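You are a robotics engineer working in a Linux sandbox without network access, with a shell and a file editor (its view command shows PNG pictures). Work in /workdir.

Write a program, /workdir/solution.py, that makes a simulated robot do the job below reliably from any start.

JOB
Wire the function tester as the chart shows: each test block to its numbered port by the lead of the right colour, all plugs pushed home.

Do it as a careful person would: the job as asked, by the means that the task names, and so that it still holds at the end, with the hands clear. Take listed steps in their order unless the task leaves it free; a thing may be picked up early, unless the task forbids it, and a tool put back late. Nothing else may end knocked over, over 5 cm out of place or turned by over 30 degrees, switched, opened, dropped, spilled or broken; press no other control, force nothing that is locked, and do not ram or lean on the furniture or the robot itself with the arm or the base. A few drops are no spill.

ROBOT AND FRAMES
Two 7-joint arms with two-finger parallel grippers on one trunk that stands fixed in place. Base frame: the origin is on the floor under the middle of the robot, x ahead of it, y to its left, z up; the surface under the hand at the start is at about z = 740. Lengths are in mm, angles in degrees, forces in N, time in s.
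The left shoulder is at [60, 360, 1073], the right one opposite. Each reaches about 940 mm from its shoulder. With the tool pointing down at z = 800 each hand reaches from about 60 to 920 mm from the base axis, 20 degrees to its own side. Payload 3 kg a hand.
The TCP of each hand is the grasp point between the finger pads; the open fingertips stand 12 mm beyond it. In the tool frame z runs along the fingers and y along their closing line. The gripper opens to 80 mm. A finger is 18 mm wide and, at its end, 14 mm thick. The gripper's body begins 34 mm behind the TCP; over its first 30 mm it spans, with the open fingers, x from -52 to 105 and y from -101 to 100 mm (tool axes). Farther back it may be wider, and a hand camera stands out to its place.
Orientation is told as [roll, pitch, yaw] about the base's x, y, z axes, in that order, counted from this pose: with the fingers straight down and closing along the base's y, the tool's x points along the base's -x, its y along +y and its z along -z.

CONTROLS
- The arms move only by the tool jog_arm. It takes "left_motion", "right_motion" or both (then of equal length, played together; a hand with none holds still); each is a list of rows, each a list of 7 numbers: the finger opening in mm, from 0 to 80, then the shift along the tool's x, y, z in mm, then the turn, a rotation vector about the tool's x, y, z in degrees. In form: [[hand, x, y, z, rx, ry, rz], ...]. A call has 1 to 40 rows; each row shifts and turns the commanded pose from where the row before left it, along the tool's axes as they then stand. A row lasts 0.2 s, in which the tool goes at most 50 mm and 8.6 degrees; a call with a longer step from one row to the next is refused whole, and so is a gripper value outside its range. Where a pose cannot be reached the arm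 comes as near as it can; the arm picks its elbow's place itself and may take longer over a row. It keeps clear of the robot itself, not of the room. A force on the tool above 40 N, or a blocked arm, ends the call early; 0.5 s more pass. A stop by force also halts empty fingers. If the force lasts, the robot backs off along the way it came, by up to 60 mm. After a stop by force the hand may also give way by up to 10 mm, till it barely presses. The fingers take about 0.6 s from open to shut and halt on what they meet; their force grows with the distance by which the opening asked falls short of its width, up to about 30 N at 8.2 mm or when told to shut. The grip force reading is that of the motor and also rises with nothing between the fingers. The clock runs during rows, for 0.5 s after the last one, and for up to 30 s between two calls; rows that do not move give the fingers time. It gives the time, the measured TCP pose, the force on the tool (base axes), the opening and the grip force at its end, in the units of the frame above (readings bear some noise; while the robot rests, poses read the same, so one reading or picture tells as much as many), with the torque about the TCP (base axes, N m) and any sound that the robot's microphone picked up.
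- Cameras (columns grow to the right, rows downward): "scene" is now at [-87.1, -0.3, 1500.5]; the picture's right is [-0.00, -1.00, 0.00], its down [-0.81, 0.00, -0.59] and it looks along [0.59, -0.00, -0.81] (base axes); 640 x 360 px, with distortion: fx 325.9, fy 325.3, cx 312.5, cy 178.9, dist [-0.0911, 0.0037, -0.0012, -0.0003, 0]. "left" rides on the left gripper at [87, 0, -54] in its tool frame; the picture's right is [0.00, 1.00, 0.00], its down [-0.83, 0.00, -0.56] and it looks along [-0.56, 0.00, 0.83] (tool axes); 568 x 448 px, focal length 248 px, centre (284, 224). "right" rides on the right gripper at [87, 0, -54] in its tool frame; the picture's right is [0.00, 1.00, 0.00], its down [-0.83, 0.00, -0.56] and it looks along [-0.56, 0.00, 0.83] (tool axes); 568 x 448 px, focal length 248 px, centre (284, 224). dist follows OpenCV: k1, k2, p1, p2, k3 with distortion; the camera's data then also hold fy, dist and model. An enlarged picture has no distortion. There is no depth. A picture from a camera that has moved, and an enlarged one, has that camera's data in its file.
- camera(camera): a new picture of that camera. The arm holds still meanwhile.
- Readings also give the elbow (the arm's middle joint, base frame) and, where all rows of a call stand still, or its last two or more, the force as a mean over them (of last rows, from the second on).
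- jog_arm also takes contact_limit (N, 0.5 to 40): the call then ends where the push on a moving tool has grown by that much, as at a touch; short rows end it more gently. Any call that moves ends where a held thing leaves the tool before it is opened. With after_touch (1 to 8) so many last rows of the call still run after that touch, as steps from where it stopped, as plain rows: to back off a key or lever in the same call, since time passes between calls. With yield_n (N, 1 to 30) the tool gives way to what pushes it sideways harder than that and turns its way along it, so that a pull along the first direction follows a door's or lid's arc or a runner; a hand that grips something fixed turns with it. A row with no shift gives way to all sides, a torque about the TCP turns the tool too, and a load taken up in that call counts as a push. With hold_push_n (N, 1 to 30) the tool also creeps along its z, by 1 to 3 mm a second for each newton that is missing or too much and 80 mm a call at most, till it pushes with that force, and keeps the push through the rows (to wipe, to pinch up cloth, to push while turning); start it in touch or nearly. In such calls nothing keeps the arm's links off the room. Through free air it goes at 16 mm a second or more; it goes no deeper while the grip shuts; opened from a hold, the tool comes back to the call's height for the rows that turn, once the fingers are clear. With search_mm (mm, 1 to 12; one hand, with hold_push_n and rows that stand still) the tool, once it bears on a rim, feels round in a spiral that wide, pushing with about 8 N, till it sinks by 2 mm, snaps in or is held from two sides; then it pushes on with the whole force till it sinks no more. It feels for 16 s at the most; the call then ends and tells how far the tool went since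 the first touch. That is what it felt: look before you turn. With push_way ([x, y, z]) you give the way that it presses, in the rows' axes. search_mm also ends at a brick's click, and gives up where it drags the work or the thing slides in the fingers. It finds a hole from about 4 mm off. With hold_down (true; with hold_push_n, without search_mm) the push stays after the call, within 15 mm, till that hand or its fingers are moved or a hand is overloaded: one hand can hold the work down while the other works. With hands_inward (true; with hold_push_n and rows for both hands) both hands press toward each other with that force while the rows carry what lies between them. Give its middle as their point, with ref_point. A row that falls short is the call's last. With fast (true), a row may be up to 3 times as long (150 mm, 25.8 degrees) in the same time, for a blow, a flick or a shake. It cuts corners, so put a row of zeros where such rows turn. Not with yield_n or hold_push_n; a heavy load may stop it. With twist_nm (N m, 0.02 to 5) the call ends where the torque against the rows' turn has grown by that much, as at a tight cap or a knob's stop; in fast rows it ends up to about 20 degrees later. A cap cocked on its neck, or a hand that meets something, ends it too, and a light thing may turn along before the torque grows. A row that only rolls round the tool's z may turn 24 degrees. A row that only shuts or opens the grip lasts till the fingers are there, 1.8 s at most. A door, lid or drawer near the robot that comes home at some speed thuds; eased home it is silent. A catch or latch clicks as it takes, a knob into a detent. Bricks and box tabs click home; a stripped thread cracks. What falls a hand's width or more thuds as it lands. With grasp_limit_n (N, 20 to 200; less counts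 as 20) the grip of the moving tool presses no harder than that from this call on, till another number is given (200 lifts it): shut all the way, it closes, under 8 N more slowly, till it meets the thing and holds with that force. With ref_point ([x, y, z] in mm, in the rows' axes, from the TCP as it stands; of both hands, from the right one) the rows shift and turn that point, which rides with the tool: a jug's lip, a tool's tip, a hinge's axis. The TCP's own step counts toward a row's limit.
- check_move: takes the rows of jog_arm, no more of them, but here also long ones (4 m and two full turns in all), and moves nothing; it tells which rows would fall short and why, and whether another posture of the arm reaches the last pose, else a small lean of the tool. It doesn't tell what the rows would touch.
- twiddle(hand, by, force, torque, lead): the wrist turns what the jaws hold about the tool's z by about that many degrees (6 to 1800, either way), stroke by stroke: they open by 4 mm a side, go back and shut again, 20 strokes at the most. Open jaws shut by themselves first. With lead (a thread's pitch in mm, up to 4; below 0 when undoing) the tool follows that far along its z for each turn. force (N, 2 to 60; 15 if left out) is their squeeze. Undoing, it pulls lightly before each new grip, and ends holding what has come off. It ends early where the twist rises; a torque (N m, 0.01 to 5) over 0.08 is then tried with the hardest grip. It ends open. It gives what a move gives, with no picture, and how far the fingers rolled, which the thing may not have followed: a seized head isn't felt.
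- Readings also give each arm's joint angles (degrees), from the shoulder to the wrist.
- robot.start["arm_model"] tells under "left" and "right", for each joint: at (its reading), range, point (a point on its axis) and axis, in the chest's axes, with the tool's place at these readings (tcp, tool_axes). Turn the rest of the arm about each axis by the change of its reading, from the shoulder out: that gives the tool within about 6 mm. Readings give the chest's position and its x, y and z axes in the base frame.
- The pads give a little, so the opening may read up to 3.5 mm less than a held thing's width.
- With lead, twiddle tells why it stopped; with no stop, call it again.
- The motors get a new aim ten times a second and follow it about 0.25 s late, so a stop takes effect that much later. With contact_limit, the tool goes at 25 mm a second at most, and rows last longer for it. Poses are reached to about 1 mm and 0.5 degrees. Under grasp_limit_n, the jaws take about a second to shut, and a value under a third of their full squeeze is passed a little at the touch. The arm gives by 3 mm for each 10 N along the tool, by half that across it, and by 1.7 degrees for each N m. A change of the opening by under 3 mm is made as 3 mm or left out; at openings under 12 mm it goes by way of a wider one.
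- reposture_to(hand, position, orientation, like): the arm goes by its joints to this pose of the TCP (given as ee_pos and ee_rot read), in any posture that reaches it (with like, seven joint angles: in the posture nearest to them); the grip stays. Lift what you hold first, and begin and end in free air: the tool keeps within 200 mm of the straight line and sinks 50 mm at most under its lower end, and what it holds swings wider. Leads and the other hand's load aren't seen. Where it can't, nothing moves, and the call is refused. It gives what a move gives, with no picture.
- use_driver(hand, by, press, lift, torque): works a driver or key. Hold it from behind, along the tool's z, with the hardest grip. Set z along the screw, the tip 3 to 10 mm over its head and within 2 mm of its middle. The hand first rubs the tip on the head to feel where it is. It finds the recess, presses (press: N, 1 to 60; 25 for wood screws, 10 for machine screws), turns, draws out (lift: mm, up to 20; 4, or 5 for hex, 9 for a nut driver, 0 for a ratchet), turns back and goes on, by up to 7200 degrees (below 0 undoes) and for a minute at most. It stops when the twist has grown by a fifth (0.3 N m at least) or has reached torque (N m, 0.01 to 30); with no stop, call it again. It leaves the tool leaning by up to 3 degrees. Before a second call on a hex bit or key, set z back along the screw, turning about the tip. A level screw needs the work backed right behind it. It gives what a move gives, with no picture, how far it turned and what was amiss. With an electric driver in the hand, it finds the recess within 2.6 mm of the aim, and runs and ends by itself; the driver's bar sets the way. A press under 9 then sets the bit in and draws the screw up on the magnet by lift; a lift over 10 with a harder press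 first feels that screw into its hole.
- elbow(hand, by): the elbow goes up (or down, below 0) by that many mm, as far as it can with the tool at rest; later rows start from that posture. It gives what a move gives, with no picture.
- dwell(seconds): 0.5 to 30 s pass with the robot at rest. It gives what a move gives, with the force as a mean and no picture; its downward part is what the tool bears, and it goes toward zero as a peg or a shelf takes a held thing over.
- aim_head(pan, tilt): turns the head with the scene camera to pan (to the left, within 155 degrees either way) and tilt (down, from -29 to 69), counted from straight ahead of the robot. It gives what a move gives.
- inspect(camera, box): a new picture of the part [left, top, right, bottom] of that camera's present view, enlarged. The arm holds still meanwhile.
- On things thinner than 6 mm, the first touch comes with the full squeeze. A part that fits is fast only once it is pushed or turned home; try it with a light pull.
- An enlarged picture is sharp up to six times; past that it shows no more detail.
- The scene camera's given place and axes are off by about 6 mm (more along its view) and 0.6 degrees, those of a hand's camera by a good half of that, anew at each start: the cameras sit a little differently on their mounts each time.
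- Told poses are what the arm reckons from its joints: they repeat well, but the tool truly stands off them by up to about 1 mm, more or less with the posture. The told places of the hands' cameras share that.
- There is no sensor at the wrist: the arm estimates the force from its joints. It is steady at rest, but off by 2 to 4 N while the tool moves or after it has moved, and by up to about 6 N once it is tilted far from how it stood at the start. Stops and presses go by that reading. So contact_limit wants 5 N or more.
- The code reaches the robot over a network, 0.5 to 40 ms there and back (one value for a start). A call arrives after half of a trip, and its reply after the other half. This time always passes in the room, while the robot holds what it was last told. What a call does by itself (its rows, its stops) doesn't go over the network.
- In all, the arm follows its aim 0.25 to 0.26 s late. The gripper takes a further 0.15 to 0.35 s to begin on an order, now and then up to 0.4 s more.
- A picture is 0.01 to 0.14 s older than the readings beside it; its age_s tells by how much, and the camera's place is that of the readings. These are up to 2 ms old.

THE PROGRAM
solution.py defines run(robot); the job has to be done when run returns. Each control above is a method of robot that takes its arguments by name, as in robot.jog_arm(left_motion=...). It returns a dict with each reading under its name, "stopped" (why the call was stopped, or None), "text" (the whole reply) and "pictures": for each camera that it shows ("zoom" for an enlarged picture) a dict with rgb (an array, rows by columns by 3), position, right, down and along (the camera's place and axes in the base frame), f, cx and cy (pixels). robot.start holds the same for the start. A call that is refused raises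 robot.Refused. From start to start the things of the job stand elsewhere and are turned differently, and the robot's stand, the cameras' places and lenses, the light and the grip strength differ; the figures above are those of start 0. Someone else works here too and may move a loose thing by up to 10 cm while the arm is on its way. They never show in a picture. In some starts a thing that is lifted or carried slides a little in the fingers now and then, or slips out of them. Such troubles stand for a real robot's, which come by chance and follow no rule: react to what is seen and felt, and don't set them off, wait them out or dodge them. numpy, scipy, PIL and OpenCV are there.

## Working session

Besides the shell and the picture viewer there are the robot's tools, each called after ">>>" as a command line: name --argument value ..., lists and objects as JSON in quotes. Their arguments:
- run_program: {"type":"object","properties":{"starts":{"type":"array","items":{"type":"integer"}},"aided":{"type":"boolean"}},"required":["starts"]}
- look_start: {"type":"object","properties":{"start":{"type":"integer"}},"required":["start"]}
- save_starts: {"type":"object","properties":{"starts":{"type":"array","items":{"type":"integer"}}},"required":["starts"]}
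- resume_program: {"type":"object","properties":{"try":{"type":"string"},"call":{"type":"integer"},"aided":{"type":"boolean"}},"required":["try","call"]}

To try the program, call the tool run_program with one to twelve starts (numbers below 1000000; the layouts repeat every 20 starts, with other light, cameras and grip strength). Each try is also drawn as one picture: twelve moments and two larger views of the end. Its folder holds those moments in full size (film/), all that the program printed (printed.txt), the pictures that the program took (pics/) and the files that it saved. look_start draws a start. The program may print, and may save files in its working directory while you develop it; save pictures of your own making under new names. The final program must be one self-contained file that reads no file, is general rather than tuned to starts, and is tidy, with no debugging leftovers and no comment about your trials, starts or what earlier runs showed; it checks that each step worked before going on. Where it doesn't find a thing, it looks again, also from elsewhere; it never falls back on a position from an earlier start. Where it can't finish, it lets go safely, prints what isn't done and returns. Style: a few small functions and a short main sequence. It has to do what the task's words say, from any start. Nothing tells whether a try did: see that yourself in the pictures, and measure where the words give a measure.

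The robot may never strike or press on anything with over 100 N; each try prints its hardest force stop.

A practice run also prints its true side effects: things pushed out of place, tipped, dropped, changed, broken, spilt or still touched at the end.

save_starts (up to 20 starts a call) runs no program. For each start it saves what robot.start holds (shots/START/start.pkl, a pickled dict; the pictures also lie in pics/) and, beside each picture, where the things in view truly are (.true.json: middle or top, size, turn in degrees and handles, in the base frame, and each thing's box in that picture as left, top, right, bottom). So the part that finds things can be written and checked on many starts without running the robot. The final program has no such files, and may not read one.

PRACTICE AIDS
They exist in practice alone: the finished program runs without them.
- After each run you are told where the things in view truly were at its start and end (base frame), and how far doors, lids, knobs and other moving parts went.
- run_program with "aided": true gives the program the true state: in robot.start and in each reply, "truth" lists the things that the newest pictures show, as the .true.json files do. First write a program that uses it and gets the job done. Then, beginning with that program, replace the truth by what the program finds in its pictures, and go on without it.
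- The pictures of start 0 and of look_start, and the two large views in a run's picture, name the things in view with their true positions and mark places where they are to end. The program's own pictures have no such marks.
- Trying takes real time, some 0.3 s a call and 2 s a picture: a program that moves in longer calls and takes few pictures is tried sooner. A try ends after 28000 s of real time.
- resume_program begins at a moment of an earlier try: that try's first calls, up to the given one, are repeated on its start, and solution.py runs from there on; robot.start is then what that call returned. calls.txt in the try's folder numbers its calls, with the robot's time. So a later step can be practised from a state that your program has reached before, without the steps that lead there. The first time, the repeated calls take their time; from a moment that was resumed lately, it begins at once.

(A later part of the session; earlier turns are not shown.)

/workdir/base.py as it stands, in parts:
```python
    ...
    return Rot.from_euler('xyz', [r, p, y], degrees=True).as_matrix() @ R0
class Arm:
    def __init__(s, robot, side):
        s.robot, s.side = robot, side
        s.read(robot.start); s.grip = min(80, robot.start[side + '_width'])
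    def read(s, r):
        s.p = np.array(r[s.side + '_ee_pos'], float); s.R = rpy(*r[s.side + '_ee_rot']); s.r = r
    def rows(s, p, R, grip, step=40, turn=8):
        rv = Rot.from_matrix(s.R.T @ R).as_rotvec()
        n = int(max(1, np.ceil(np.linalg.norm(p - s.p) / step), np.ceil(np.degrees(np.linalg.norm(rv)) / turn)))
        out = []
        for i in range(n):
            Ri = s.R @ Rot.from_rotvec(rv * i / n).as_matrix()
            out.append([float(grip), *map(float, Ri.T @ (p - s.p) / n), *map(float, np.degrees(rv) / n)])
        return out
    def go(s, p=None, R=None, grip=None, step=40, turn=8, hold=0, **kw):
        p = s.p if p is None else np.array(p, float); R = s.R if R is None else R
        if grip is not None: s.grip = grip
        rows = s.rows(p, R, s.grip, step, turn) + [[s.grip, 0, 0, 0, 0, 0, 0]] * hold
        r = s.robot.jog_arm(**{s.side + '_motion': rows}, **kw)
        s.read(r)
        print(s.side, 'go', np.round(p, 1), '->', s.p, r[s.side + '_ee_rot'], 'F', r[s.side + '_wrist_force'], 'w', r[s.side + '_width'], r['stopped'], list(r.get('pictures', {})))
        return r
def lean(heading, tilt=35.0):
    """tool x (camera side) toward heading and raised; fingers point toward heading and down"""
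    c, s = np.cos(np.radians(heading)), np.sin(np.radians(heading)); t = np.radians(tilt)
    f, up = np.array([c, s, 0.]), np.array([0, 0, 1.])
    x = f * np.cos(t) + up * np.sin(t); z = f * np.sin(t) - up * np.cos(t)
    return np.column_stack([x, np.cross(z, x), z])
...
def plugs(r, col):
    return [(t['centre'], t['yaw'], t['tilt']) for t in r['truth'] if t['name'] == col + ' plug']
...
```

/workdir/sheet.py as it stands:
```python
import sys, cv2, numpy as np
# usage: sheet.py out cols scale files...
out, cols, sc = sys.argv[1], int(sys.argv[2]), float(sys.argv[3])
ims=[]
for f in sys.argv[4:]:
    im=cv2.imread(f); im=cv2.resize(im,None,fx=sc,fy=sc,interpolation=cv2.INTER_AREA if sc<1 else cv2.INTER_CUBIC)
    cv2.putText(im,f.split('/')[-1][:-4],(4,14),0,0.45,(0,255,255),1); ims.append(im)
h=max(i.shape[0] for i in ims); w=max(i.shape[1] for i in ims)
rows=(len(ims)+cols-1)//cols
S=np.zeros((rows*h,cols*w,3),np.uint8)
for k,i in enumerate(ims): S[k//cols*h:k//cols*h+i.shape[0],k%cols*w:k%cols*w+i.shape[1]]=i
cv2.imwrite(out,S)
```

>>> run_program --starts '[8,9,10,11,12,13,14,15,16,17,18,19]' --aided true

```text
start 8: the program ran to its end; ended at 7 s after 13 calls; force stops 0; side effects: none; picture: runs/009_start8/film.png
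truly, at the start (base frame, mm): red lead middle [432.0, -77.0, 743.0]; red plug middle [389.0, 195.0, 747.0], turned 108.0 degrees; red plug middle [471.0, -350.0, 747.0], turned 101.0 degrees; blue lead middle [324.0, 59.0, 743.0]; blue plug middle [318.0, 335.0, 747.0], turned -87.0 degrees; blue plug middle [336.0, -217.0, 747.0], turned -82.0 degrees; yellow lead middle [528.0, -92.0, 743.0]; yellow plug middle [521.0, 94.0, 747.0], turned -102.0 degrees; yellow plug middle [532.0, -277.0, 747.0], turned -76.0 degrees; green lead middle [375.0, -180.0, 743.0]; green plug middle [372.0, 35.0, 747.0], turned -88.0 degrees; green plug middle [383.0, -396.0, 747.0], turned -93.0 degrees; white lead middle [494.0, -198.0, 743.0]; white plug middle [540.0, 23.0, 748.0], turned -103.0 degrees; white plug middle [446.0, -418.0, 747.0], turned -97.0 degrees
truly, at the end (base frame, mm): red lead middle [432.0, -77.0, 743.0]; red plug middle [389.0, 195.0, 747.0], turned 108.0 degrees; red plug middle [471.0, -350.0, 747.0], turned 101.0 degrees; blue lead middle [324.0, 59.0, 743.0]; blue plug middle [318.0, 335.0, 747.0], turned -87.0 degrees; blue plug middle [336.0, -217.0, 747.0], turned -82.0 degrees; yellow lead middle [528.0, -92.0, 743.0]; yellow plug middle [521.0, 94.0, 747.0], turned -102.0 degrees; yellow plug middle [532.0, -277.0, 747.0], turned -76.0 degrees; green lead middle [375.0, -180.0, 743.0]; green plug middle [372.0, 35.0, 747.0], turned -88.0 degrees; green plug middle [383.0, -396.0, 747.0], turned -93.0 degrees; white lead middle [494.0, -198.0, 743.0]; white plug middle [540.0, 23.0, 748.0], turned -103.0 degrees; white plug middle [446.0, -418.0, 747.0], turned -97.0 degrees

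start 9: the program ran to its end; ended at 7 s after 13 calls; force stops 0; side effects: none; picture: runs/009_start9/film.png
truly, at the start (base frame, mm): red lead middle [460.0, -1.0, 743.0]; red plug middle [421.0, 272.0, 747.0], turned 25.0 degrees; red plug middle [490.0, -275.0, 747.0], turned 124.0 degrees; blue lead middle [293.0, -30.0, 743.0]; blue plug middle [288.0, 245.0, 747.0], turned -83.0 degrees; blue plug middle [302.0, -306.0, 747.0], turned -74.0 degrees; yellow lead middle [466.0, 124.0, 745.0]; yellow plug middle [477.0, 309.0, 747.0], turned -142.0 degrees; yellow plug middle [452.0, -61.0, 748.0], turned -83.0 degrees; green lead middle [321.0, -19.0, 743.0]; green plug middle [334.0, 196.0, 747.0], turned -91.0 degrees; green plug middle [318.0, -234.0, 747.0], turned -69.0 degrees; white lead middle [341.0, 64.0, 744.0]; white plug middle [372.0, 288.0, 747.0], turned 82.0 degrees; white plug middle [311.0, -160.0, 748.0], turned -96.0 degrees; wiring chart middle [784.0, 193.0, 906.0], turned -83.0 degrees
truly, at the end (base frame, mm): red lead middle [460.0, -1.0, 743.0]; red plug middle [421.0, 272.0, 747.0], turned 25.0 degrees; red plug middle [490.0, -275.0, 747.0], turned 124.0 degrees; blue lead middle [293.0, -30.0, 743.0]; blue plug middle [288.0, 245.0, 747.0], turned -83.0 degrees; blue plug middle [302.0, -306.0, 747.0], turned -74.0 degrees; yellow lead middle [466.0, 124.0, 745.0]; yellow plug middle [477.0, 309.0, 747.0], turned -142.0 degrees; yellow plug middle [452.0, -61.0, 748.0], turned -83.0 degrees; green lead middle [321.0, -19.0, 743.0]; green plug middle [334.0, 196.0, 747.0], turned -91.0 degrees; green plug middle [318.0, -234.0, 747.0], turned -69.0 degrees; white lead middle [341.0, 64.0, 744.0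]; white plug middle [372.0, 288.0, 747.0], turned 82.0 degrees; white plug middle [311.0, -160.0, 748.0], turned -96.0 degrees

start 10: the program ran to its end; ended at 6 s after 13 calls; force stops 0; side effects: none; picture: runs/009_start10/film.png
truly, at the start (base frame, mm): red lead middle [453.0, 107.0, 743.0]; red plug middle [452.0, 383.0, 747.0], turned -90.0 degrees; red plug middle [449.0, -168.0, 747.0], turned -97.0 degrees; blue lead middle [343.0, 153.0, 743.0]; blue plug middle [376.0, 427.0, 747.0], turned -95.0 degrees; blue plug middle [314.0, -121.0, 747.0], turned -90.0 degrees; yellow lead middle [507.0, 117.0, 743.0]; yellow plug middle [481.0, 301.0, 747.0], turned -93.0 degrees; yellow plug middle [530.0, -67.0, 747.0], turned -70.0 degrees; green lead middle [358.0, 1.0, 743.0]; green plug middle [367.0, 216.0, 747.0], turned -92.0 degrees; green plug middle [353.0, -215.0, 747.0], turned -96.0 degrees; white lead middle [408.0, -115.0, 743.0]; white plug middle [436.0, 109.0, 747.0], turned -98.0 degrees; white plug middle [375.0, -339.0, 747.0], turned -91.0 degrees; wiring chart middle [832.0, -25.0, 906.0], turned -84.0 degrees
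truly, at the end (base frame, mm): red lead middle [453.0, 107.0, 743.0]; red plug middle [452.0, 383.0, 747.0], turned -90.0 degrees; red plug middle [449.0, -168.0, 747.0], turned -97.0 degrees; blue lead middle [343.0, 153.0, 743.0]; blue plug middle [376.0, 427.0, 747.0], turned -95.0 degrees; blue plug middle [314.0, -121.0, 747.0], turned -90.0 degrees; yellow lead middle [507.0, 117.0, 743.0]; yellow plug middle [481.0, 301.0, 747.0], turned -93.0 degrees; yellow plug middle [530.0, -67.0, 747.0], turned -70.0 degrees; green lead middle [358.0, 1.0, 743.0]; green plug middle [367.0, 216.0, 747.0], turned -92.0 degrees; green plug middle [353.0, -215.0, 747.0], turned -96.0 degrees; white lead middle [408.0, -115.0, 743.0]; white plug middle [436.0, 109.0, 747.0], turned -98.0 degrees; white plug middle [375.0, -339.0, 747.0], turned -91.0 degrees

start 11: the program ran to its end; ended at 7 s after 13 calls; force stops 0; side effects: none; picture: runs/009_start11/film.png
truly, at the start (base frame, mm): red lead middle [456.0, 271.0, 743.0]; red plug middle [413.0, 543.0, 747.0], turned -84.0 degrees; red plug middle [496.0, -1.0, 747.0], turned -83.0 degrees; blue lead middle [363.0, 96.0, 743.0]; blue plug middle [306.0, 365.0, 747.0], turned -71.0 degrees; blue plug middle [426.0, -172.0, 747.0], turned -73.0 degrees; yellow lead middle [452.0, 140.0, 743.0]; yellow plug middle [464.0, 323.0, 747.0], turned 47.0 degrees; yellow plug middle [462.0, -45.0, 747.0], turned -91.0 degrees; green lead middle [316.0, 73.0, 743.0]; green plug middle [332.0, 288.0, 747.0], turned -81.0 degrees; green plug middle [307.0, -143.0, 747.0], turned -144.0 degrees; white lead middle [434.0, 52.0, 743.0]; white plug middle [388.0, 273.0, 747.0], turned -81.0 degrees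; white plug middle [479.0, -169.0, 747.0], turned -74.0 degrees; wiring chart middle [786.0, 125.0, 906.0], turned -83.0 degrees
truly, at the end (base frame, mm): red lead middle [456.0, 271.0, 743.0]; red plug middle [413.0, 543.0, 747.0], turned -84.0 degrees; red plug middle [496.0, -1.0, 747.0], turned -83.0 degrees; blue lead middle [363.0, 96.0, 743.0]; blue plug middle [306.0, 365.0, 747.0], turned -71.0 degrees; blue plug middle [426.0, -172.0, 747.0], turned -73.0 degrees; yellow lead middle [452.0, 140.0, 743.0]; yellow plug middle [464.0, 323.0, 747.0], turned 47.0 degrees; yellow plug middle [462.0, -45.0, 747.0], turned -91.0 degrees; green lead middle [316.0, 73.0, 743.0]; green plug middle [332.0, 288.0, 747.0], turned -81.0 degrees; green plug middle [307.0, -143.0, 747.0], turned -144.0 degrees; white lead middle [434.0, 52.0, 743.0]; white plug middle [388.0, 273.0, 747.0], turned -81.0 degrees; white plug middle [479.0, -169.0, 747.0], turned -74.0 degrees

start 12: the program ran to its end; ended at 7 s after 13 calls; force stops 0; side effects: none; picture: runs/009_start12/film.png
truly, at the start (base frame, mm): red lead middle [481.0, 130.0, 744.0]; red plug middle [420.0, 399.0, 747.0], turned -62.0 degrees; red plug middle [543.0, -138.0, 747.0], turned -91.0 degrees; blue lead middle [421.0, -18.0, 743.0]; blue plug middle [373.0, 253.0, 747.0], turned -70.0 degrees; blue plug middle [468.0, -289.0, 747.0], turned 77.0 degrees; yellow lead middle [520.0, 116.0, 744.0]; yellow plug middle [529.0, 301.0, 747.0], turned -106.0 degrees; yellow plug middle [508.0, -69.0, 748.0], turned -93.0 degrees; green lead middle [449.0, 55.0, 744.0]; green plug middle [496.0, 266.0, 747.0], turned -69.0 degrees; green plug middle [375.0, -145.0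, 747.0], turned -133.0 degrees; white lead middle [403.0, -45.0, 744.0]; white plug middle [400.0, 181.0, 748.0], turned -84.0 degrees; white plug middle [398.0, -271.0, 747.0], turned -83.0 degrees; wiring chart middle [820.0, 89.0, 906.0], turned -93.0 degrees
truly, at the end (base frame, mm): red lead middle [481.0, 130.0, 744.0]; red plug middle [420.0, 399.0, 747.0], turned -62.0 degrees; red plug middle [543.0, -138.0, 747.0], turned -91.0 degrees; blue lead middle [421.0, -18.0, 743.0]; blue plug middle [373.0, 253.0, 747.0], turned -70.0 degrees; blue plug middle [468.0, -289.0, 747.0], turned 77.0 degrees; yellow lead middle [520.0, 116.0, 744.0]; yellow plug middle [529.0, 301.0, 747.0], turned -106.0 degrees; yellow plug middle [508.0, -69.0, 748.0], turned -93.0 degrees; green lead middle [449.0, 55.0, 744.0]; green plug middle [496.0, 266.0, 747.0], turned -69.0 degrees; green plug middle [375.0, -145.0, 747.0], turned -133.0 degrees; white lead middle [403.0, -45.0, 744.0]; white plug middle [400.0, 181.0, 748.0], turned -84.0 degrees; white plug middle [398.0, -271.0, 747.0], turned -83.0 degrees

start 13: the program ran to its end; ended at 6 s after 13 calls; force stops 0; side effects: none; picture: runs/009_start13/film.png
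truly, at the start (base frame, mm): red lead middle [493.0, -8.0, 743.0]; red plug middle [457.0, 266.0, 747.0], turned -82.0 degrees; red plug middle [524.0, -282.0, 747.0], turned -90.0 degrees; blue lead middle [407.0, 120.0, 743.0]; blue plug middle [422.0, 395.0, 747.0], turned -88.0 degrees; blue plug middle [387.0, -155.0, 747.0], turned 83.0 degrees; yellow lead middle [531.0, 95.0, 743.0]; yellow plug middle [535.0, 280.0, 747.0], turned -102.0 degrees; yellow plug middle [524.0, -91.0, 747.0], turned -80.0 degrees; green lead middle [421.0, -73.0, 744.0]; green plug middle [367.0, 135.0, 747.0], turned -67.0 degrees; green plug middle [483.0, -280.0, 747.0], turned -88.0 degrees; white lead middle [424.0, -27.0, 744.0]; white plug middle [398.0, 189.0, 750.0], turned 21.0 degrees; white plug middle [398.0, -247.0, 747.0], turned -164.0 degrees; wiring chart middle [832.0, 141.0, 906.0], turned -92.0 degrees
truly, at the end (base frame, mm): red lead middle [493.0, -8.0, 743.0]; red plug middle [457.0, 266.0, 747.0], turned -82.0 degrees; red plug middle [524.0, -282.0, 747.0], turned -90.0 degrees; blue lead middle [407.0, 120.0, 743.0]; blue plug middle [422.0, 395.0, 747.0], turned -88.0 degrees; blue plug middle [387.0, -155.0, 747.0], turned 83.0 degrees; yellow lead middle [531.0, 95.0, 743.0]; yellow plug middle [535.0, 280.0, 747.0], turned -102.0 degrees; yellow plug middle [524.0, -91.0, 747.0], turned -80.0 degrees; green lead middle [421.0, -73.0, 744.0]; green plug middle [367.0, 135.0, 747.0], turned -67.0 degrees; green plug middle [483.0, -280.0, 747.0], turned -88.0 degrees; white lead middle [424.0, -27.0, 744.0]; white plug middle [398.0, 189.0, 750.0], turned 21.0 degrees; white plug middle [398.0, -247.0, 747.0], turned -164.0 degrees

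start 14: the program ran to its end; ended at 6 s after 13 calls; force stops 0; side effects: none; picture: runs/009_start14/film.png
truly, at the start (base frame, mm): red lead middle [523.0, 75.0, 743.0]; red plug middle [509.0, 350.0, 747.0], turned -89.0 degrees; red plug middle [539.0, -200.0, 747.0], turned -95.0 degrees; blue lead middle [388.0, 143.0, 743.0]; blue plug middle [388.0, 419.0, 747.0], turned -89.0 degrees; blue plug middle [392.0, -132.0, 747.0], turned -84.0 degrees; yellow lead middle [585.0, -12.0, 743.0]; yellow plug middle [587.0, 174.0, 747.0], turned -102.0 degrees; yellow plug middle [578.0, -197.0, 747.0], turned -80.0 degrees; green lead middle [425.0, -31.0, 743.0]; green plug middle [421.0, 185.0, 747.0], turned -88.0 degrees; green plug middle [435.0, -246.0, 747.0], turned -92.0 degrees; white lead middle [529.0, 79.0, 744.0]; white plug middle [554.0, 302.0, 747.0], turned -78.0 degrees; white plug middle [479.0, -139.0, 747.0], turned -144.0 degrees
truly, at the end (base frame, mm): red lead middle [523.0, 75.0, 743.0]; red plug middle [509.0, 350.0, 747.0], turned -89.0 degrees; red plug middle [539.0, -200.0, 747.0], turned -95.0 degrees; blue lead middle [388.0, 143.0, 743.0]; blue plug middle [388.0, 419.0, 747.0], turned -89.0 degrees; blue plug middle [392.0, -132.0, 747.0], turned -84.0 degrees; yellow lead middle [585.0, -12.0, 743.0]; yellow plug middle [587.0, 174.0, 747.0], turned -102.0 degrees; yellow plug middle [578.0, -197.0, 747.0], turned -80.0 degrees; green lead middle [425.0, -31.0, 743.0]; green plug middle [421.0, 185.0, 747.0], turned -88.0 degrees; green plug middle [435.0, -246.0, 747.0], turned -92.0 degrees; white lead middle [529.0, 79.0, 744.0]; white plug middle [554.0, 302.0, 747.0], turned -78.0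 degrees; white plug middle [479.0, -139.0, 747.0], turned -144.0 degrees

start 15: the program ran to its end; ended at 8 s after 13 calls; force stops 0; side effects: none; picture: runs/009_start15/film.png
truly, at the start (base frame, mm): red lead middle [453.0, 68.0, 743.0]; red plug middle [480.0, 342.0, 747.0], turned -95.0 degrees; red plug middle [421.0, -206.0, 747.0], turned -103.0 degrees; blue lead middle [285.0, 36.0, 743.0]; blue plug middle [294.0, 312.0, 747.0], turned 89.0 degrees; blue plug middle [286.0, -240.0, 747.0], turned 88.0 degrees; yellow lead middle [474.0, 84.0, 743.0]; yellow plug middle [492.0, 268.0, 747.0], turned -106.0 degrees; yellow plug middle [453.0, -101.0, 747.0], turned -84.0 degrees; green lead middle [308.0, 26.0, 743.0]; green plug middle [304.0, 242.0, 747.0], turned 159.0 degrees; green plug middle [318.0, -189.0, 747.0], turned -75.0 degrees; white lead middle [332.0, 112.0, 744.0]; white plug middle [356.0, 337.0, 747.0], turned -103.0 degrees; white plug middle [302.0, -111.0, 748.0], turned -98.0 degrees; wiring chart middle [801.0, 113.0, 906.0], turned -94.0 degrees
truly, at the end (base frame, mm): red lead middle [453.0, 68.0, 743.0]; red plug middle [480.0, 342.0, 747.0], turned -95.0 degrees; red plug middle [421.0, -206.0, 747.0], turned -103.0 degrees; blue lead middle [285.0, 36.0, 743.0]; blue plug middle [294.0, 312.0, 747.0], turned 89.0 degrees; blue plug middle [286.0, -240.0, 747.0], turned 88.0 degrees; yellow lead middle [474.0, 84.0, 743.0]; yellow plug middle [492.0, 268.0, 747.0], turned -106.0 degrees; yellow plug middle [453.0, -101.0, 747.0], turned -84.0 degrees; green lead middle [308.0, 26.0, 743.0]; green plug middle [304.0, 242.0, 747.0], turned 159.0 degrees; green plug middle [318.0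, -189.0, 747.0], turned -75.0 degrees; white lead middle [332.0, 112.0, 744.0]; white plug middle [356.0, 337.0, 747.0], turned -103.0 degrees; white plug middle [302.0, -111.0, 748.0], turned -98.0 degrees

start 16: the program ran to its end; ended at 8 s after 13 calls; force stops 0; side effects: none; picture: runs/009_start16/film.png
truly, at the start (base frame, mm): red lead middle [535.0, -2.0, 743.0]; red plug middle [539.0, 274.0, 747.0], turned -91.0 degrees; red plug middle [526.0, -278.0, 747.0], turned -97.0 degrees; blue lead middle [354.0, 110.0, 743.0]; blue plug middle [392.0, 383.0, 747.0], turned -96.0 degrees; blue plug middle [321.0, -164.0, 747.0], turned -91.0 degrees; yellow lead middle [529.0, -2.0, 745.0]; yellow plug middle [500.0, 181.0, 747.0], turned 139.0 degrees; yellow plug middle [579.0, -181.0, 747.0], turned -67.0 degrees; green lead middle [375.0, -83.0, 743.0]; green plug middle [369.0, 133.0, 747.0], turned -88.0 degrees; green plug middle [384.0, -299.0, 747.0], turned -92.0 degrees; white lead middle [490.0, -154.0, 743.0]; white plug middle [496.0, 72.0, 747.0], turned 81.0 degrees; white plug middle [477.0, -379.0, 747.0], turned 76.0 degrees; wiring chart middle [833.0, -17.0, 906.0], turned -89.0 degrees
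truly, at the end (base frame, mm): red lead middle [535.0, -2.0, 743.0]; red plug middle [539.0, 274.0, 747.0], turned -91.0 degrees; red plug middle [526.0, -278.0, 747.0], turned -97.0 degrees; blue lead middle [354.0, 110.0, 743.0]; blue plug middle [392.0, 383.0, 747.0], turned -96.0 degrees; blue plug middle [321.0, -164.0, 747.0], turned -91.0 degrees; yellow lead middle [529.0, -2.0, 745.0]; yellow plug middle [500.0, 181.0, 747.0], turned 139.0 degrees; yellow plug middle [579.0, -181.0, 747.0], turned -67.0 degrees; green lead middle [375.0, -83.0, 743.0]; green plug middle [369.0, 133.0, 747.0], turned -88.0 degrees; green plug middle [384.0, -299.0, 747.0], turned -92.0 degrees; white lead middle [490.0, -154.0, 743.0]; white plug middle [496.0, 72.0, 747.0], turned 81.0 degrees; white plug middle [477.0, -379.0, 747.0], turned 76.0 degrees

start 17: the program ran to its end; ended at 6 s after 13 calls; force stops 0; side effects: none; picture: runs/009_start17/film.png
truly, at the start (base frame, mm): red lead middle [579.0, 15.0, 743.0]; red plug middle [520.0, 284.0, 747.0], turned -78.0 degrees; red plug middle [632.0, -256.0, 747.0], turned -85.0 degrees; blue lead middle [506.0, 17.0, 743.0]; blue plug middle [467.0, 290.0, 747.0], turned -85.0 degrees; blue plug middle [553.0, -254.0, 747.0], turned -79.0 degrees; yellow lead middle [623.0, 11.0, 743.0]; yellow plug middle [597.0, 195.0, 747.0], turned -93.0 degrees; yellow plug middle [646.0, -174.0, 747.0], turned -71.0 degrees; green lead middle [453.0, -37.0, 743.0]; green plug middle [468.0, 179.0, 747.0], turned -93.0 degrees; green plug middle [444.0, -252.0, 747.0], turned -97.0 degrees; white lead middle [499.0, -99.0, 744.0]; white plug middle [515.0, 126.0, 747.0], turned -91.0 degrees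; white plug middle [491.0, -324.0, 747.0], turned -82.0 degrees
truly, at the end (base frame, mm): red lead middle [579.0, 15.0, 743.0]; red plug middle [520.0, 284.0, 747.0], turned -78.0 degrees; red plug middle [632.0, -256.0, 747.0], turned -85.0 degrees; blue lead middle [506.0, 17.0, 743.0]; blue plug middle [467.0, 290.0, 747.0], turned -85.0 degrees; blue plug middle [553.0, -254.0, 747.0], turned -79.0 degrees; yellow lead middle [623.0, 11.0, 743.0]; yellow plug middle [597.0, 195.0, 747.0], turned -93.0 degrees; yellow plug middle [646.0, -174.0, 747.0], turned -71.0 degrees; green lead middle [453.0, -37.0, 743.0]; green plug middle [468.0, 179.0, 747.0], turned -93.0 degrees; green plug middle [444.0, -252.0, 747.0], turned -97.0 degrees; white lead middle [499.0, -99.0, 744.0]; white plug middle [515.0, 126.0, 747.0], turned -91.0 degrees; white plug middle [491.0, -324.0, 747.0], turned -82.0 degrees

start 18: the program ran to its end; ended at 6 s after 13 calls; force stops 0; side effects: none; picture: runs/009_start18/film.png
truly, at the start (base frame, mm): red lead middle [445.0, 71.0, 743.0]; red plug middle [447.0, 346.0, 747.0], turned -90.0 degrees; red plug middle [437.0, -205.0, 747.0], turned -99.0 degrees; blue lead middle [348.0, -125.0, 743.0]; blue plug middle [332.0, 150.0, 747.0], turned -85.0 degrees; blue plug middle [369.0, -400.0, 747.0], turned -80.0 degrees; yellow lead middle [532.0, -31.0, 743.0]; yellow plug middle [522.0, 154.0, 747.0], turned -98.0 degrees; yellow plug middle [538.0, -217.0, 747.0], turned -76.0 degrees; green lead middle [390.0, -201.0, 744.0]; green plug middle [370.0, 13.0, 748.0], turned -82.0 degrees; green plug middle [411.0, -416.0, 747.0], turned -51.0 degrees; white lead middle [397.0, 19.0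, 744.0]; white plug middle [427.0, 243.0, 747.0], turned 87.0 degrees; white plug middle [404.0, -202.0, 748.0], turned -71.0 degrees; wiring chart middle [830.0, 24.0, 906.0], turned -90.0 degrees
truly, at the end (base frame, mm): red lead middle [445.0, 71.0, 743.0]; red plug middle [447.0, 346.0, 747.0], turned -90.0 degrees; red plug middle [437.0, -205.0, 747.0], turned -99.0 degrees; blue lead middle [348.0, -125.0, 743.0]; blue plug middle [332.0, 150.0, 747.0], turned -85.0 degrees; blue plug middle [369.0, -400.0, 747.0], turned -80.0 degrees; yellow lead middle [532.0, -31.0, 743.0]; yellow plug middle [522.0, 154.0, 747.0], turned -98.0 degrees; yellow plug middle [538.0, -217.0, 747.0], turned -76.0 degrees; green lead middle [390.0, -201.0, 744.0]; green plug middle [370.0, 13.0, 748.0], turned -82.0 degrees; green plug middle [411.0, -416.0, 747.0], turned -51.0 degrees; white lead middle [397.0, 19.0, 744.0]; white plug middle [427.0, 243.0, 747.0], turned 87.0 degrees; white plug middle [404.0, -202.0, 748.0], turned -71.0 degrees

start 19: the program ran to its end; ended at 6 s after 13 calls; force stops 0; side effects: none; picture: runs/009_start19/film.png
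truly, at the start (base frame, mm): red lead middle [517.0, 7.0, 743.0]; red plug middle [501.0, 282.0, 747.0], turned -86.0 degrees; red plug middle [527.0, -269.0, 747.0], turned -94.0 degrees; blue lead middle [341.0, 49.0, 743.0]; blue plug middle [374.0, 322.0, 747.0], turned -95.0 degrees; blue plug middle [314.0, -226.0, 747.0], turned -90.0 degrees; yellow lead middle [555.0, -1.0, 743.0]; yellow plug middle [543.0, 185.0, 747.0], turned -97.0 degrees; yellow plug middle [564.0, -186.0, 747.0], turned -75.0 degrees; green lead middle [450.0, -101.0, 743.0]; green plug middle [445.0, 115.0, 747.0], turned -88.0 degrees; green plug middle [459.0, -316.0, 747.0], turned -92.0 degrees; white lead middle [407.0, -23.0, 743.0]; white plug middle [409.0, 202.0, 747.0], turned -91.0 degrees; white plug middle [401.0, -249.0, 747.0], turned -84.0 degrees; wiring chart middle [810.0, 18.0, 906.0], turned -90.0 degrees
truly, at the end (base frame, mm): red lead middle [517.0, 7.0, 743.0]; red plug middle [501.0, 282.0, 747.0], turned -86.0 degrees; red plug middle [527.0, -269.0, 747.0], turned -94.0 degrees; blue lead middle [341.0, 49.0, 743.0]; blue plug middle [374.0, 322.0, 747.0], turned -95.0 degrees; blue plug middle [314.0, -226.0, 747.0], turned -90.0 degrees; yellow lead middle [555.0, -1.0, 743.0]; yellow plug middle [543.0, 185.0, 747.0], turned -97.0 degrees; yellow plug middle [564.0, -186.0, 747.0], turned -75.0 degrees; green lead middle [450.0, -101.0, 743.0]; green plug middle [445.0, 115.0, 747.0], turned -88.0 degrees; green plug middle [459.0, -316.0, 747.0], turned -92.0 degrees; white lead middle [407.0, -23.0, 743.0]; white plug middle [409.0, 202.0, 747.0], turned -91.0 degrees; white plug middle [401.0, -249.0, 747.0], turned -84.0 degrees
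```

```bash
cd /workdir && mkdir -p surv && for s in 0 1 2 3 4 5 6 7; do ln -sfn ../runs/008_start$s/pics surv/$s; done; for s in $(seq 8 19); do ln -sfn ../runs/009_start$s/pics surv/$s; done; ls surv/0/ surv/9/ | tr '\n' ' '; python3 sheet.py tmp/a.png 4 0.75 $(for s in $(seq 0 19); do ls surv/$s/*_scene.png | tail -1; done)
```

```text
surv/0/: 000_left.json 000_left.png 000_right.json 000_right.png 000_scene.json 000_scene.png 005_scene.json 005_scene.png 006_zoom.json 006_zoom.png 007_zoom.json 007_zoom.png 008_zoom.json 008_zoom.png 009_zoom.json 009_zoom.png 010_zoom.json 010_zoom.png 011_zoom.json 011_zoom.png 012_zoom.json 012_zoom.png 013_zoom.json 013_zoom.png 014_zoom.json 014_zoom.png  surv/9/: 000_left.json 000_left.png 000_right.json 000_right.png 000_scene.json 000_scene.png 005_scene.json 005_scene.png 006_zoom.json 006_zoom.png 007_zoom.json 007_zoom.png 008_zoom.json 008_zoom.png 009_zoom.json 009_zoom.png 010_zoom.json 010_zoom.png 011_zoom.json 011_zoom.png 012_zoom.json 012_zoom.png 013_zoom.json 013_zoom.png 014_zoom.json 014_zoom.png 
```

View /workdir/tmp/a.png

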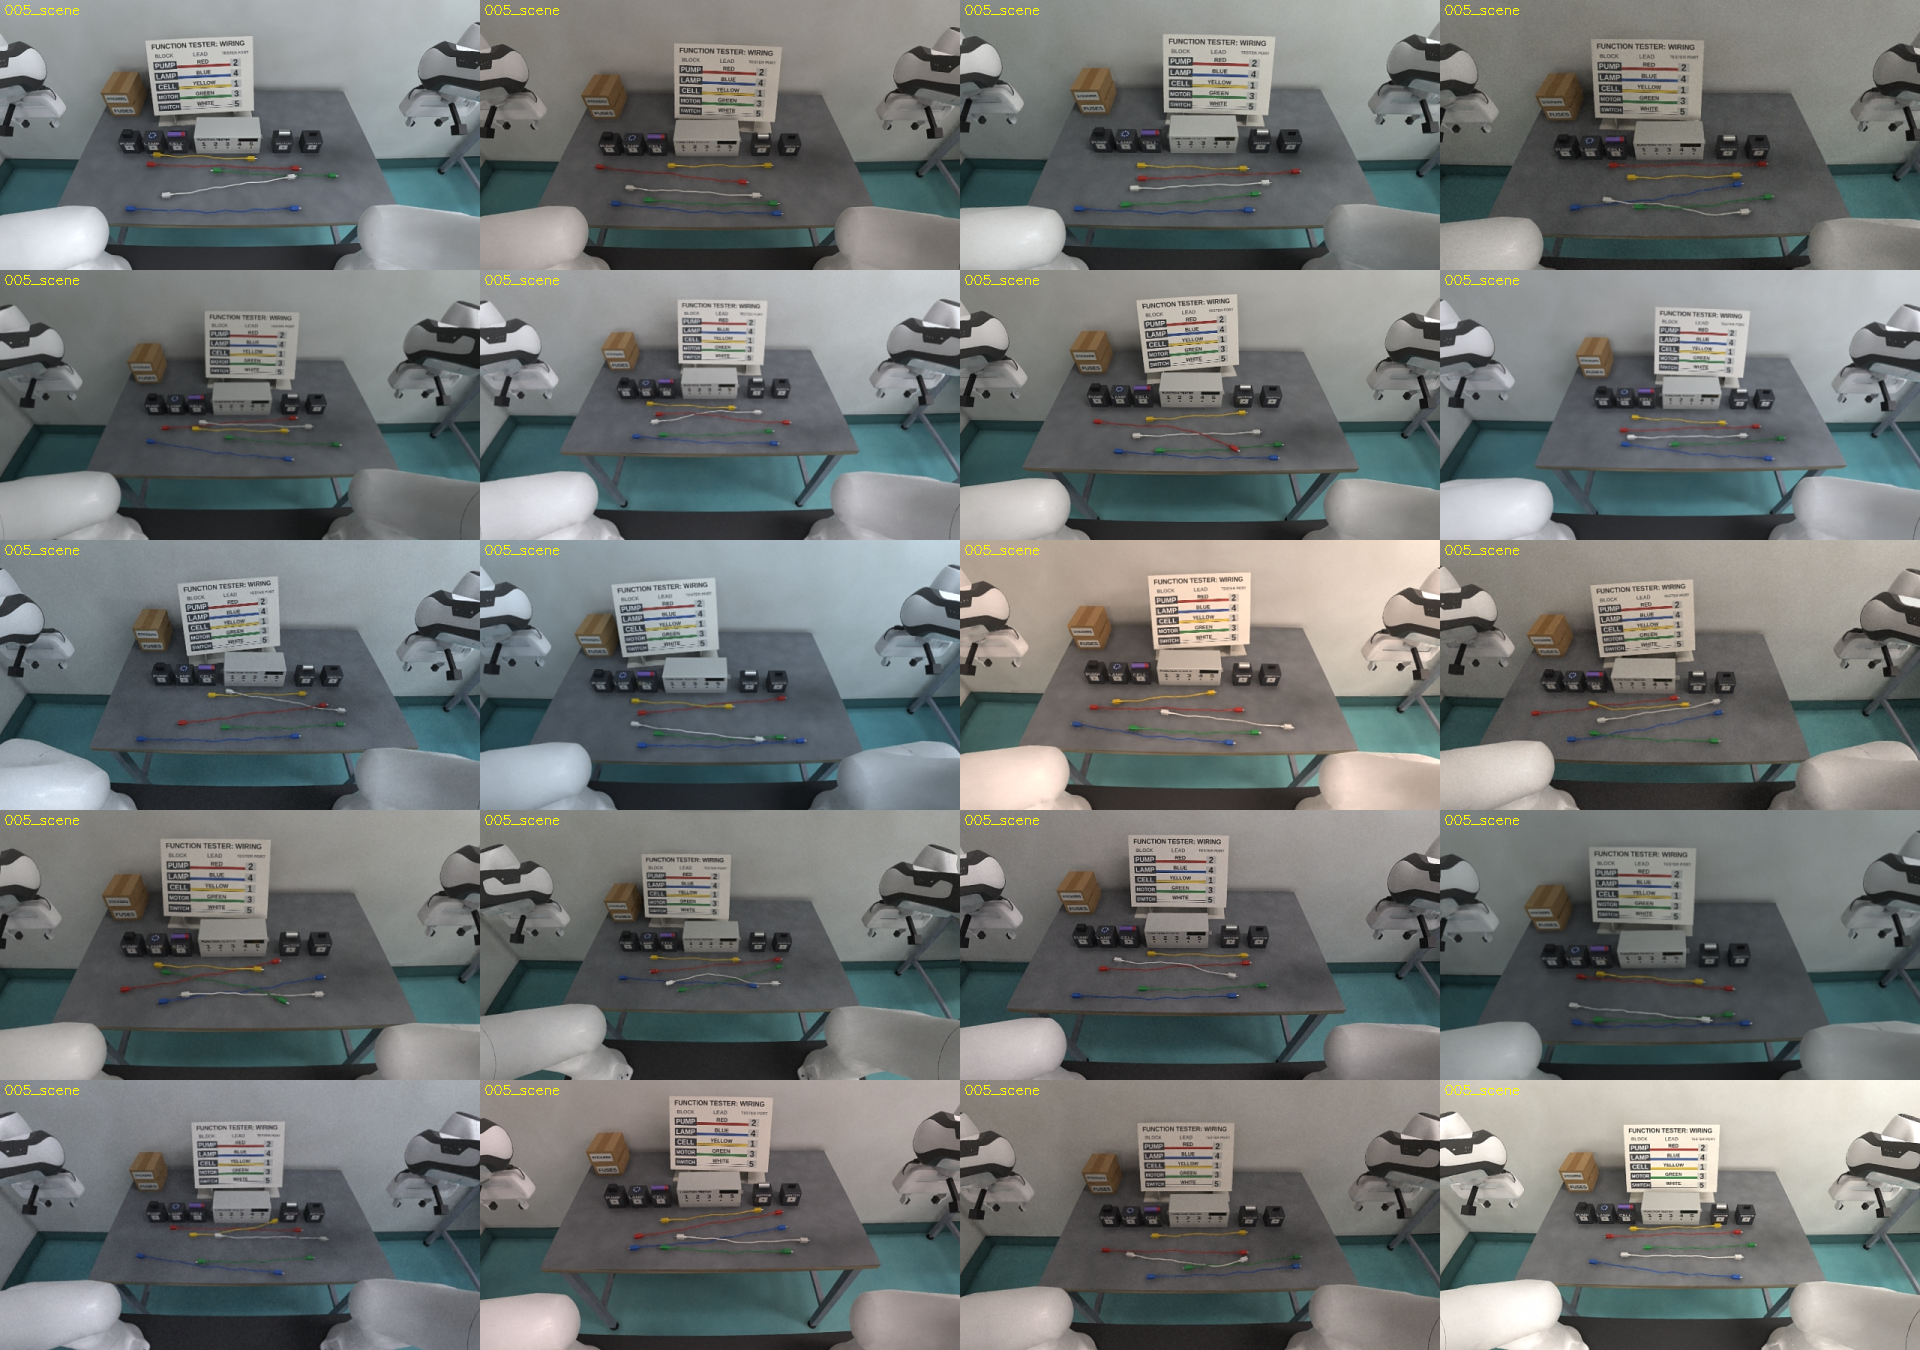

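```bash
cd /workdir && sed -i "s/^        print(s.side, 'go'.*/        if s.verbose: print(s.side[0], s.p, r[s.side + '_ee_rot'], 'F', r[s.side + '_wrist_force'], 'w', r[s.side + '_width'], np.round(r[s.side + '_joint angles']).astype(int), (r['stopped'] or '')[:60])/; s/^class Arm:/class Arm:\n    verbose = True/" base.py && cat base.py > solution.py; cat >> solution.py <<'EOF'
def run(robot):
    L, Rr = Arm(robot, 'left'), Arm(robot, 'right')
    Rr.go([400, -480, 1050])
    R = lean(0, 35)
    L.go([480, 301, 950], lean(90, 0), grip=0)
    L.go([480, 301, 950], lean(0, 0), grip=0)
    L.go([480, 301, 850], R)
    robot.camera(camera='left')
    L.go([506, 301, 780], R)
    L.go([507, 301, 760], R, step=2, contact_limit=5)
    robot.camera(camera='left')
    for i in range(3):
        L.go(L.p + [-45, 0, -1], R, step=10)
        print(plugs(robot.camera(camera='left'), 'yellow'))
    L.go(L.p + [0, 0, 60], R)
    robot.camera(camera='left')
    r = robot.check_move(left_motion=[[0, -200, 0, 0, 0, 0, 0], [0, 0, 0, 0, 0, 0, 90], [0, 0, 0, 0, 0, 0, -350]]); print(r['text'], r.keys())
    r = robot.check_move(left_motion=[[0, 0, 0, -20, 0, 0, 0]]); print(r['text'], r.keys())
    L.go([450, 540, 1060], lean(90, 0))
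    robot.inspect(camera='scene', box=[140, 110, 420, 267])
EOF
```

```text
(no output)
```

>>> run_program --starts '[0]' --aided true

```text
start 0: the program ran to its end; ended at 23 s after 20 calls; force stops 0; side effects: none; picture: runs/010_start0/film.png
truly, at the start (base frame, mm): red lead middle [459.0, 39.0, 743.0]; red plug middle [466.0, 315.0, 747.0], turned -91.0 degrees; red plug middle [447.0, -236.0, 747.0], turned -99.0 degrees; blue lead middle [281.0, 70.0, 743.0]; blue plug middle [282.0, 346.0, 747.0], turned -89.0 degrees; blue plug middle [284.0, -206.0, 747.0], turned -84.0 degrees; yellow lead middle [505.0, 115.0, 743.0]; yellow plug middle [512.0, 301.0, 747.0], turned -103.0 degrees; yellow plug middle [494.0, -70.0, 747.0], turned -81.0 degrees; green lead middle [424.0, -154.0, 743.0]; green plug middle [439.0, 61.0, 747.0], turned 80.0 degrees; green plug middle [411.0, -370.0, 747.0], turned -134.0 degrees; white lead middle [375.0, 10.0, 743.0]; white plug middle [336.0, 232.0, 747.0], turned 103.0 degrees; white plug middle [409.0, -213.0, 747.0], turned 96.0 degrees; wiring chart middle [782.0, 126.0, 906.0], turned -86.0 degrees
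truly, at the end (base frame, mm): red lead middle [453.0, 40.0, 745.0]; red plug middle [445.0, 315.0, 747.0], turned 5.0 degrees; red plug middle [433.0, -235.0, 747.0], turned 176.0 degrees; blue lead middle [281.0, 70.0, 743.0]; blue plug middle [282.0, 346.0, 747.0], turned -89.0 degrees; blue plug middle [284.0, -206.0, 747.0], turned -84.0 degrees; yellow lead middle [505.0, 115.0, 743.0]; yellow plug middle [512.0, 301.0, 747.0], turned -122.0 degrees; yellow plug middle [494.0, -70.0, 747.0], turned -70.0 degrees; green lead middle [424.0, -154.0, 743.0]; green plug middle [439.0, 61.0, 747.0], turned 80.0 degrees; green plug middle [411.0, -370.0, 747.0], turned -134.0 degrees; white lead middle [375.0, 10.0, 743.0]; white plug middle [336.0, 232.0, 747.0], turned 103.0 degrees; white plug middle [409.0, -213.0, 747.0], turned 96.0 degrees; stickers carton middle [823.0, 503.0, 845.0], turned -91.0 degrees
r [ 400.3 -480.  1049.9] [0.2, -0.1, 0.1] F [-1.1, -0.9, -0.7] w 80.0 [ -7 -33 -12 153  -7  59 -13] 
l [479.6 301.1 949.7] [-0.1, 0.1, -90.2] F [0.8, -0.8, 0.8] w 0.0 [ 13 -10  -5 150  -2  40 -81] 
l [479.5 300.6 949.5] [0.0, 0.2, -179.8] F [-1.0, -0.7, 0.1] w 0.0 [  22  -10  -14  150   -4   40 -169] 
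l [480.  301.  850.5] [0.1, 34.9, -179.9] F [1.4, 1.9, 1.4] w 0.0 [  95  -40 -102  155 -130   34  -77] 
l [505.7 300.9 779.1] [0.0, 34.9, -180.0] F [0.6, 1.9, 1.1] w 0.0 [ 109  -52 -118  147 -141   40  -75] 
l [506.7 301.2 770.2] [0.0, 34.8, -179.9] F [0.9, 1.2, 3.5] w 0.0 [ 110  -53 -120  146 -142   41  -74] stopped in row 7 (left hand): the force on the tool changed 
l [462.7 301.4 772.9] [-0.3, 35.8, 179.8] F [7.2, 0.9, 15.4] w 0.0 [ 106  -51 -118  154 -147   44  -70] 
[([512.0, 301.0, 747.0], -122.0, 90), ([494.0, -70.0, 747.0], -70.0, 90)]
l [416.1 301.3 768.2] [0.2, 34.6, -180.0] F [1.7, 0.9, 0.6] w 0.0 [ 102  -49 -118  160 -150   45  -67] 
[([512.0, 301.0, 747.0], -122.0, 90), ([494.0, -70.0, 747.0], -70.0, 90)]
l [371.8 301.2 767.2] [0.2, 34.7, -180.0] F [1.8, 1.4, 0.8] w 0.0 [  98  -47 -118  167 -155   48  -64] 
[([512.0, 301.0, 747.0], -122.0, 90), ([494.0, -70.0, 747.0], -70.0, 90)]
l [371.5 301.6 827.5] [0.1, 34.9, -179.7] F [0.1, 2.0, 0.1] w 0.0 [ 132    2 -122  164 -164   18   -6] 
left hand would fall short: row 1, 2, 3 (row 1: the arm would meet the robot's body; short by 149.0 mm and 0.0 degrees; no clear posture reaches the last pose from here) dict_keys(['stopped', 'text', 'left hand would fall short', 'truth', 'pictures'])
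every row is in reach dict_keys(['stopped', 'text', 'every row is in reach', 'truth', 'pictures'])
l [418.9 446.4 968.8] [7.5, 13.8, -123.1] F [1.0, 0.1, -1.0] w 0.0 [  93   12 -111  137 -164  -33   27]
```

```bash
cd /workdir && d=$(ls -d runs/* | tail -1); python3 sheet.py tmp/a.png 4 0.7 $(ls $d/pics/*.png | grep -v 000_)
```

```text
(no output)
```

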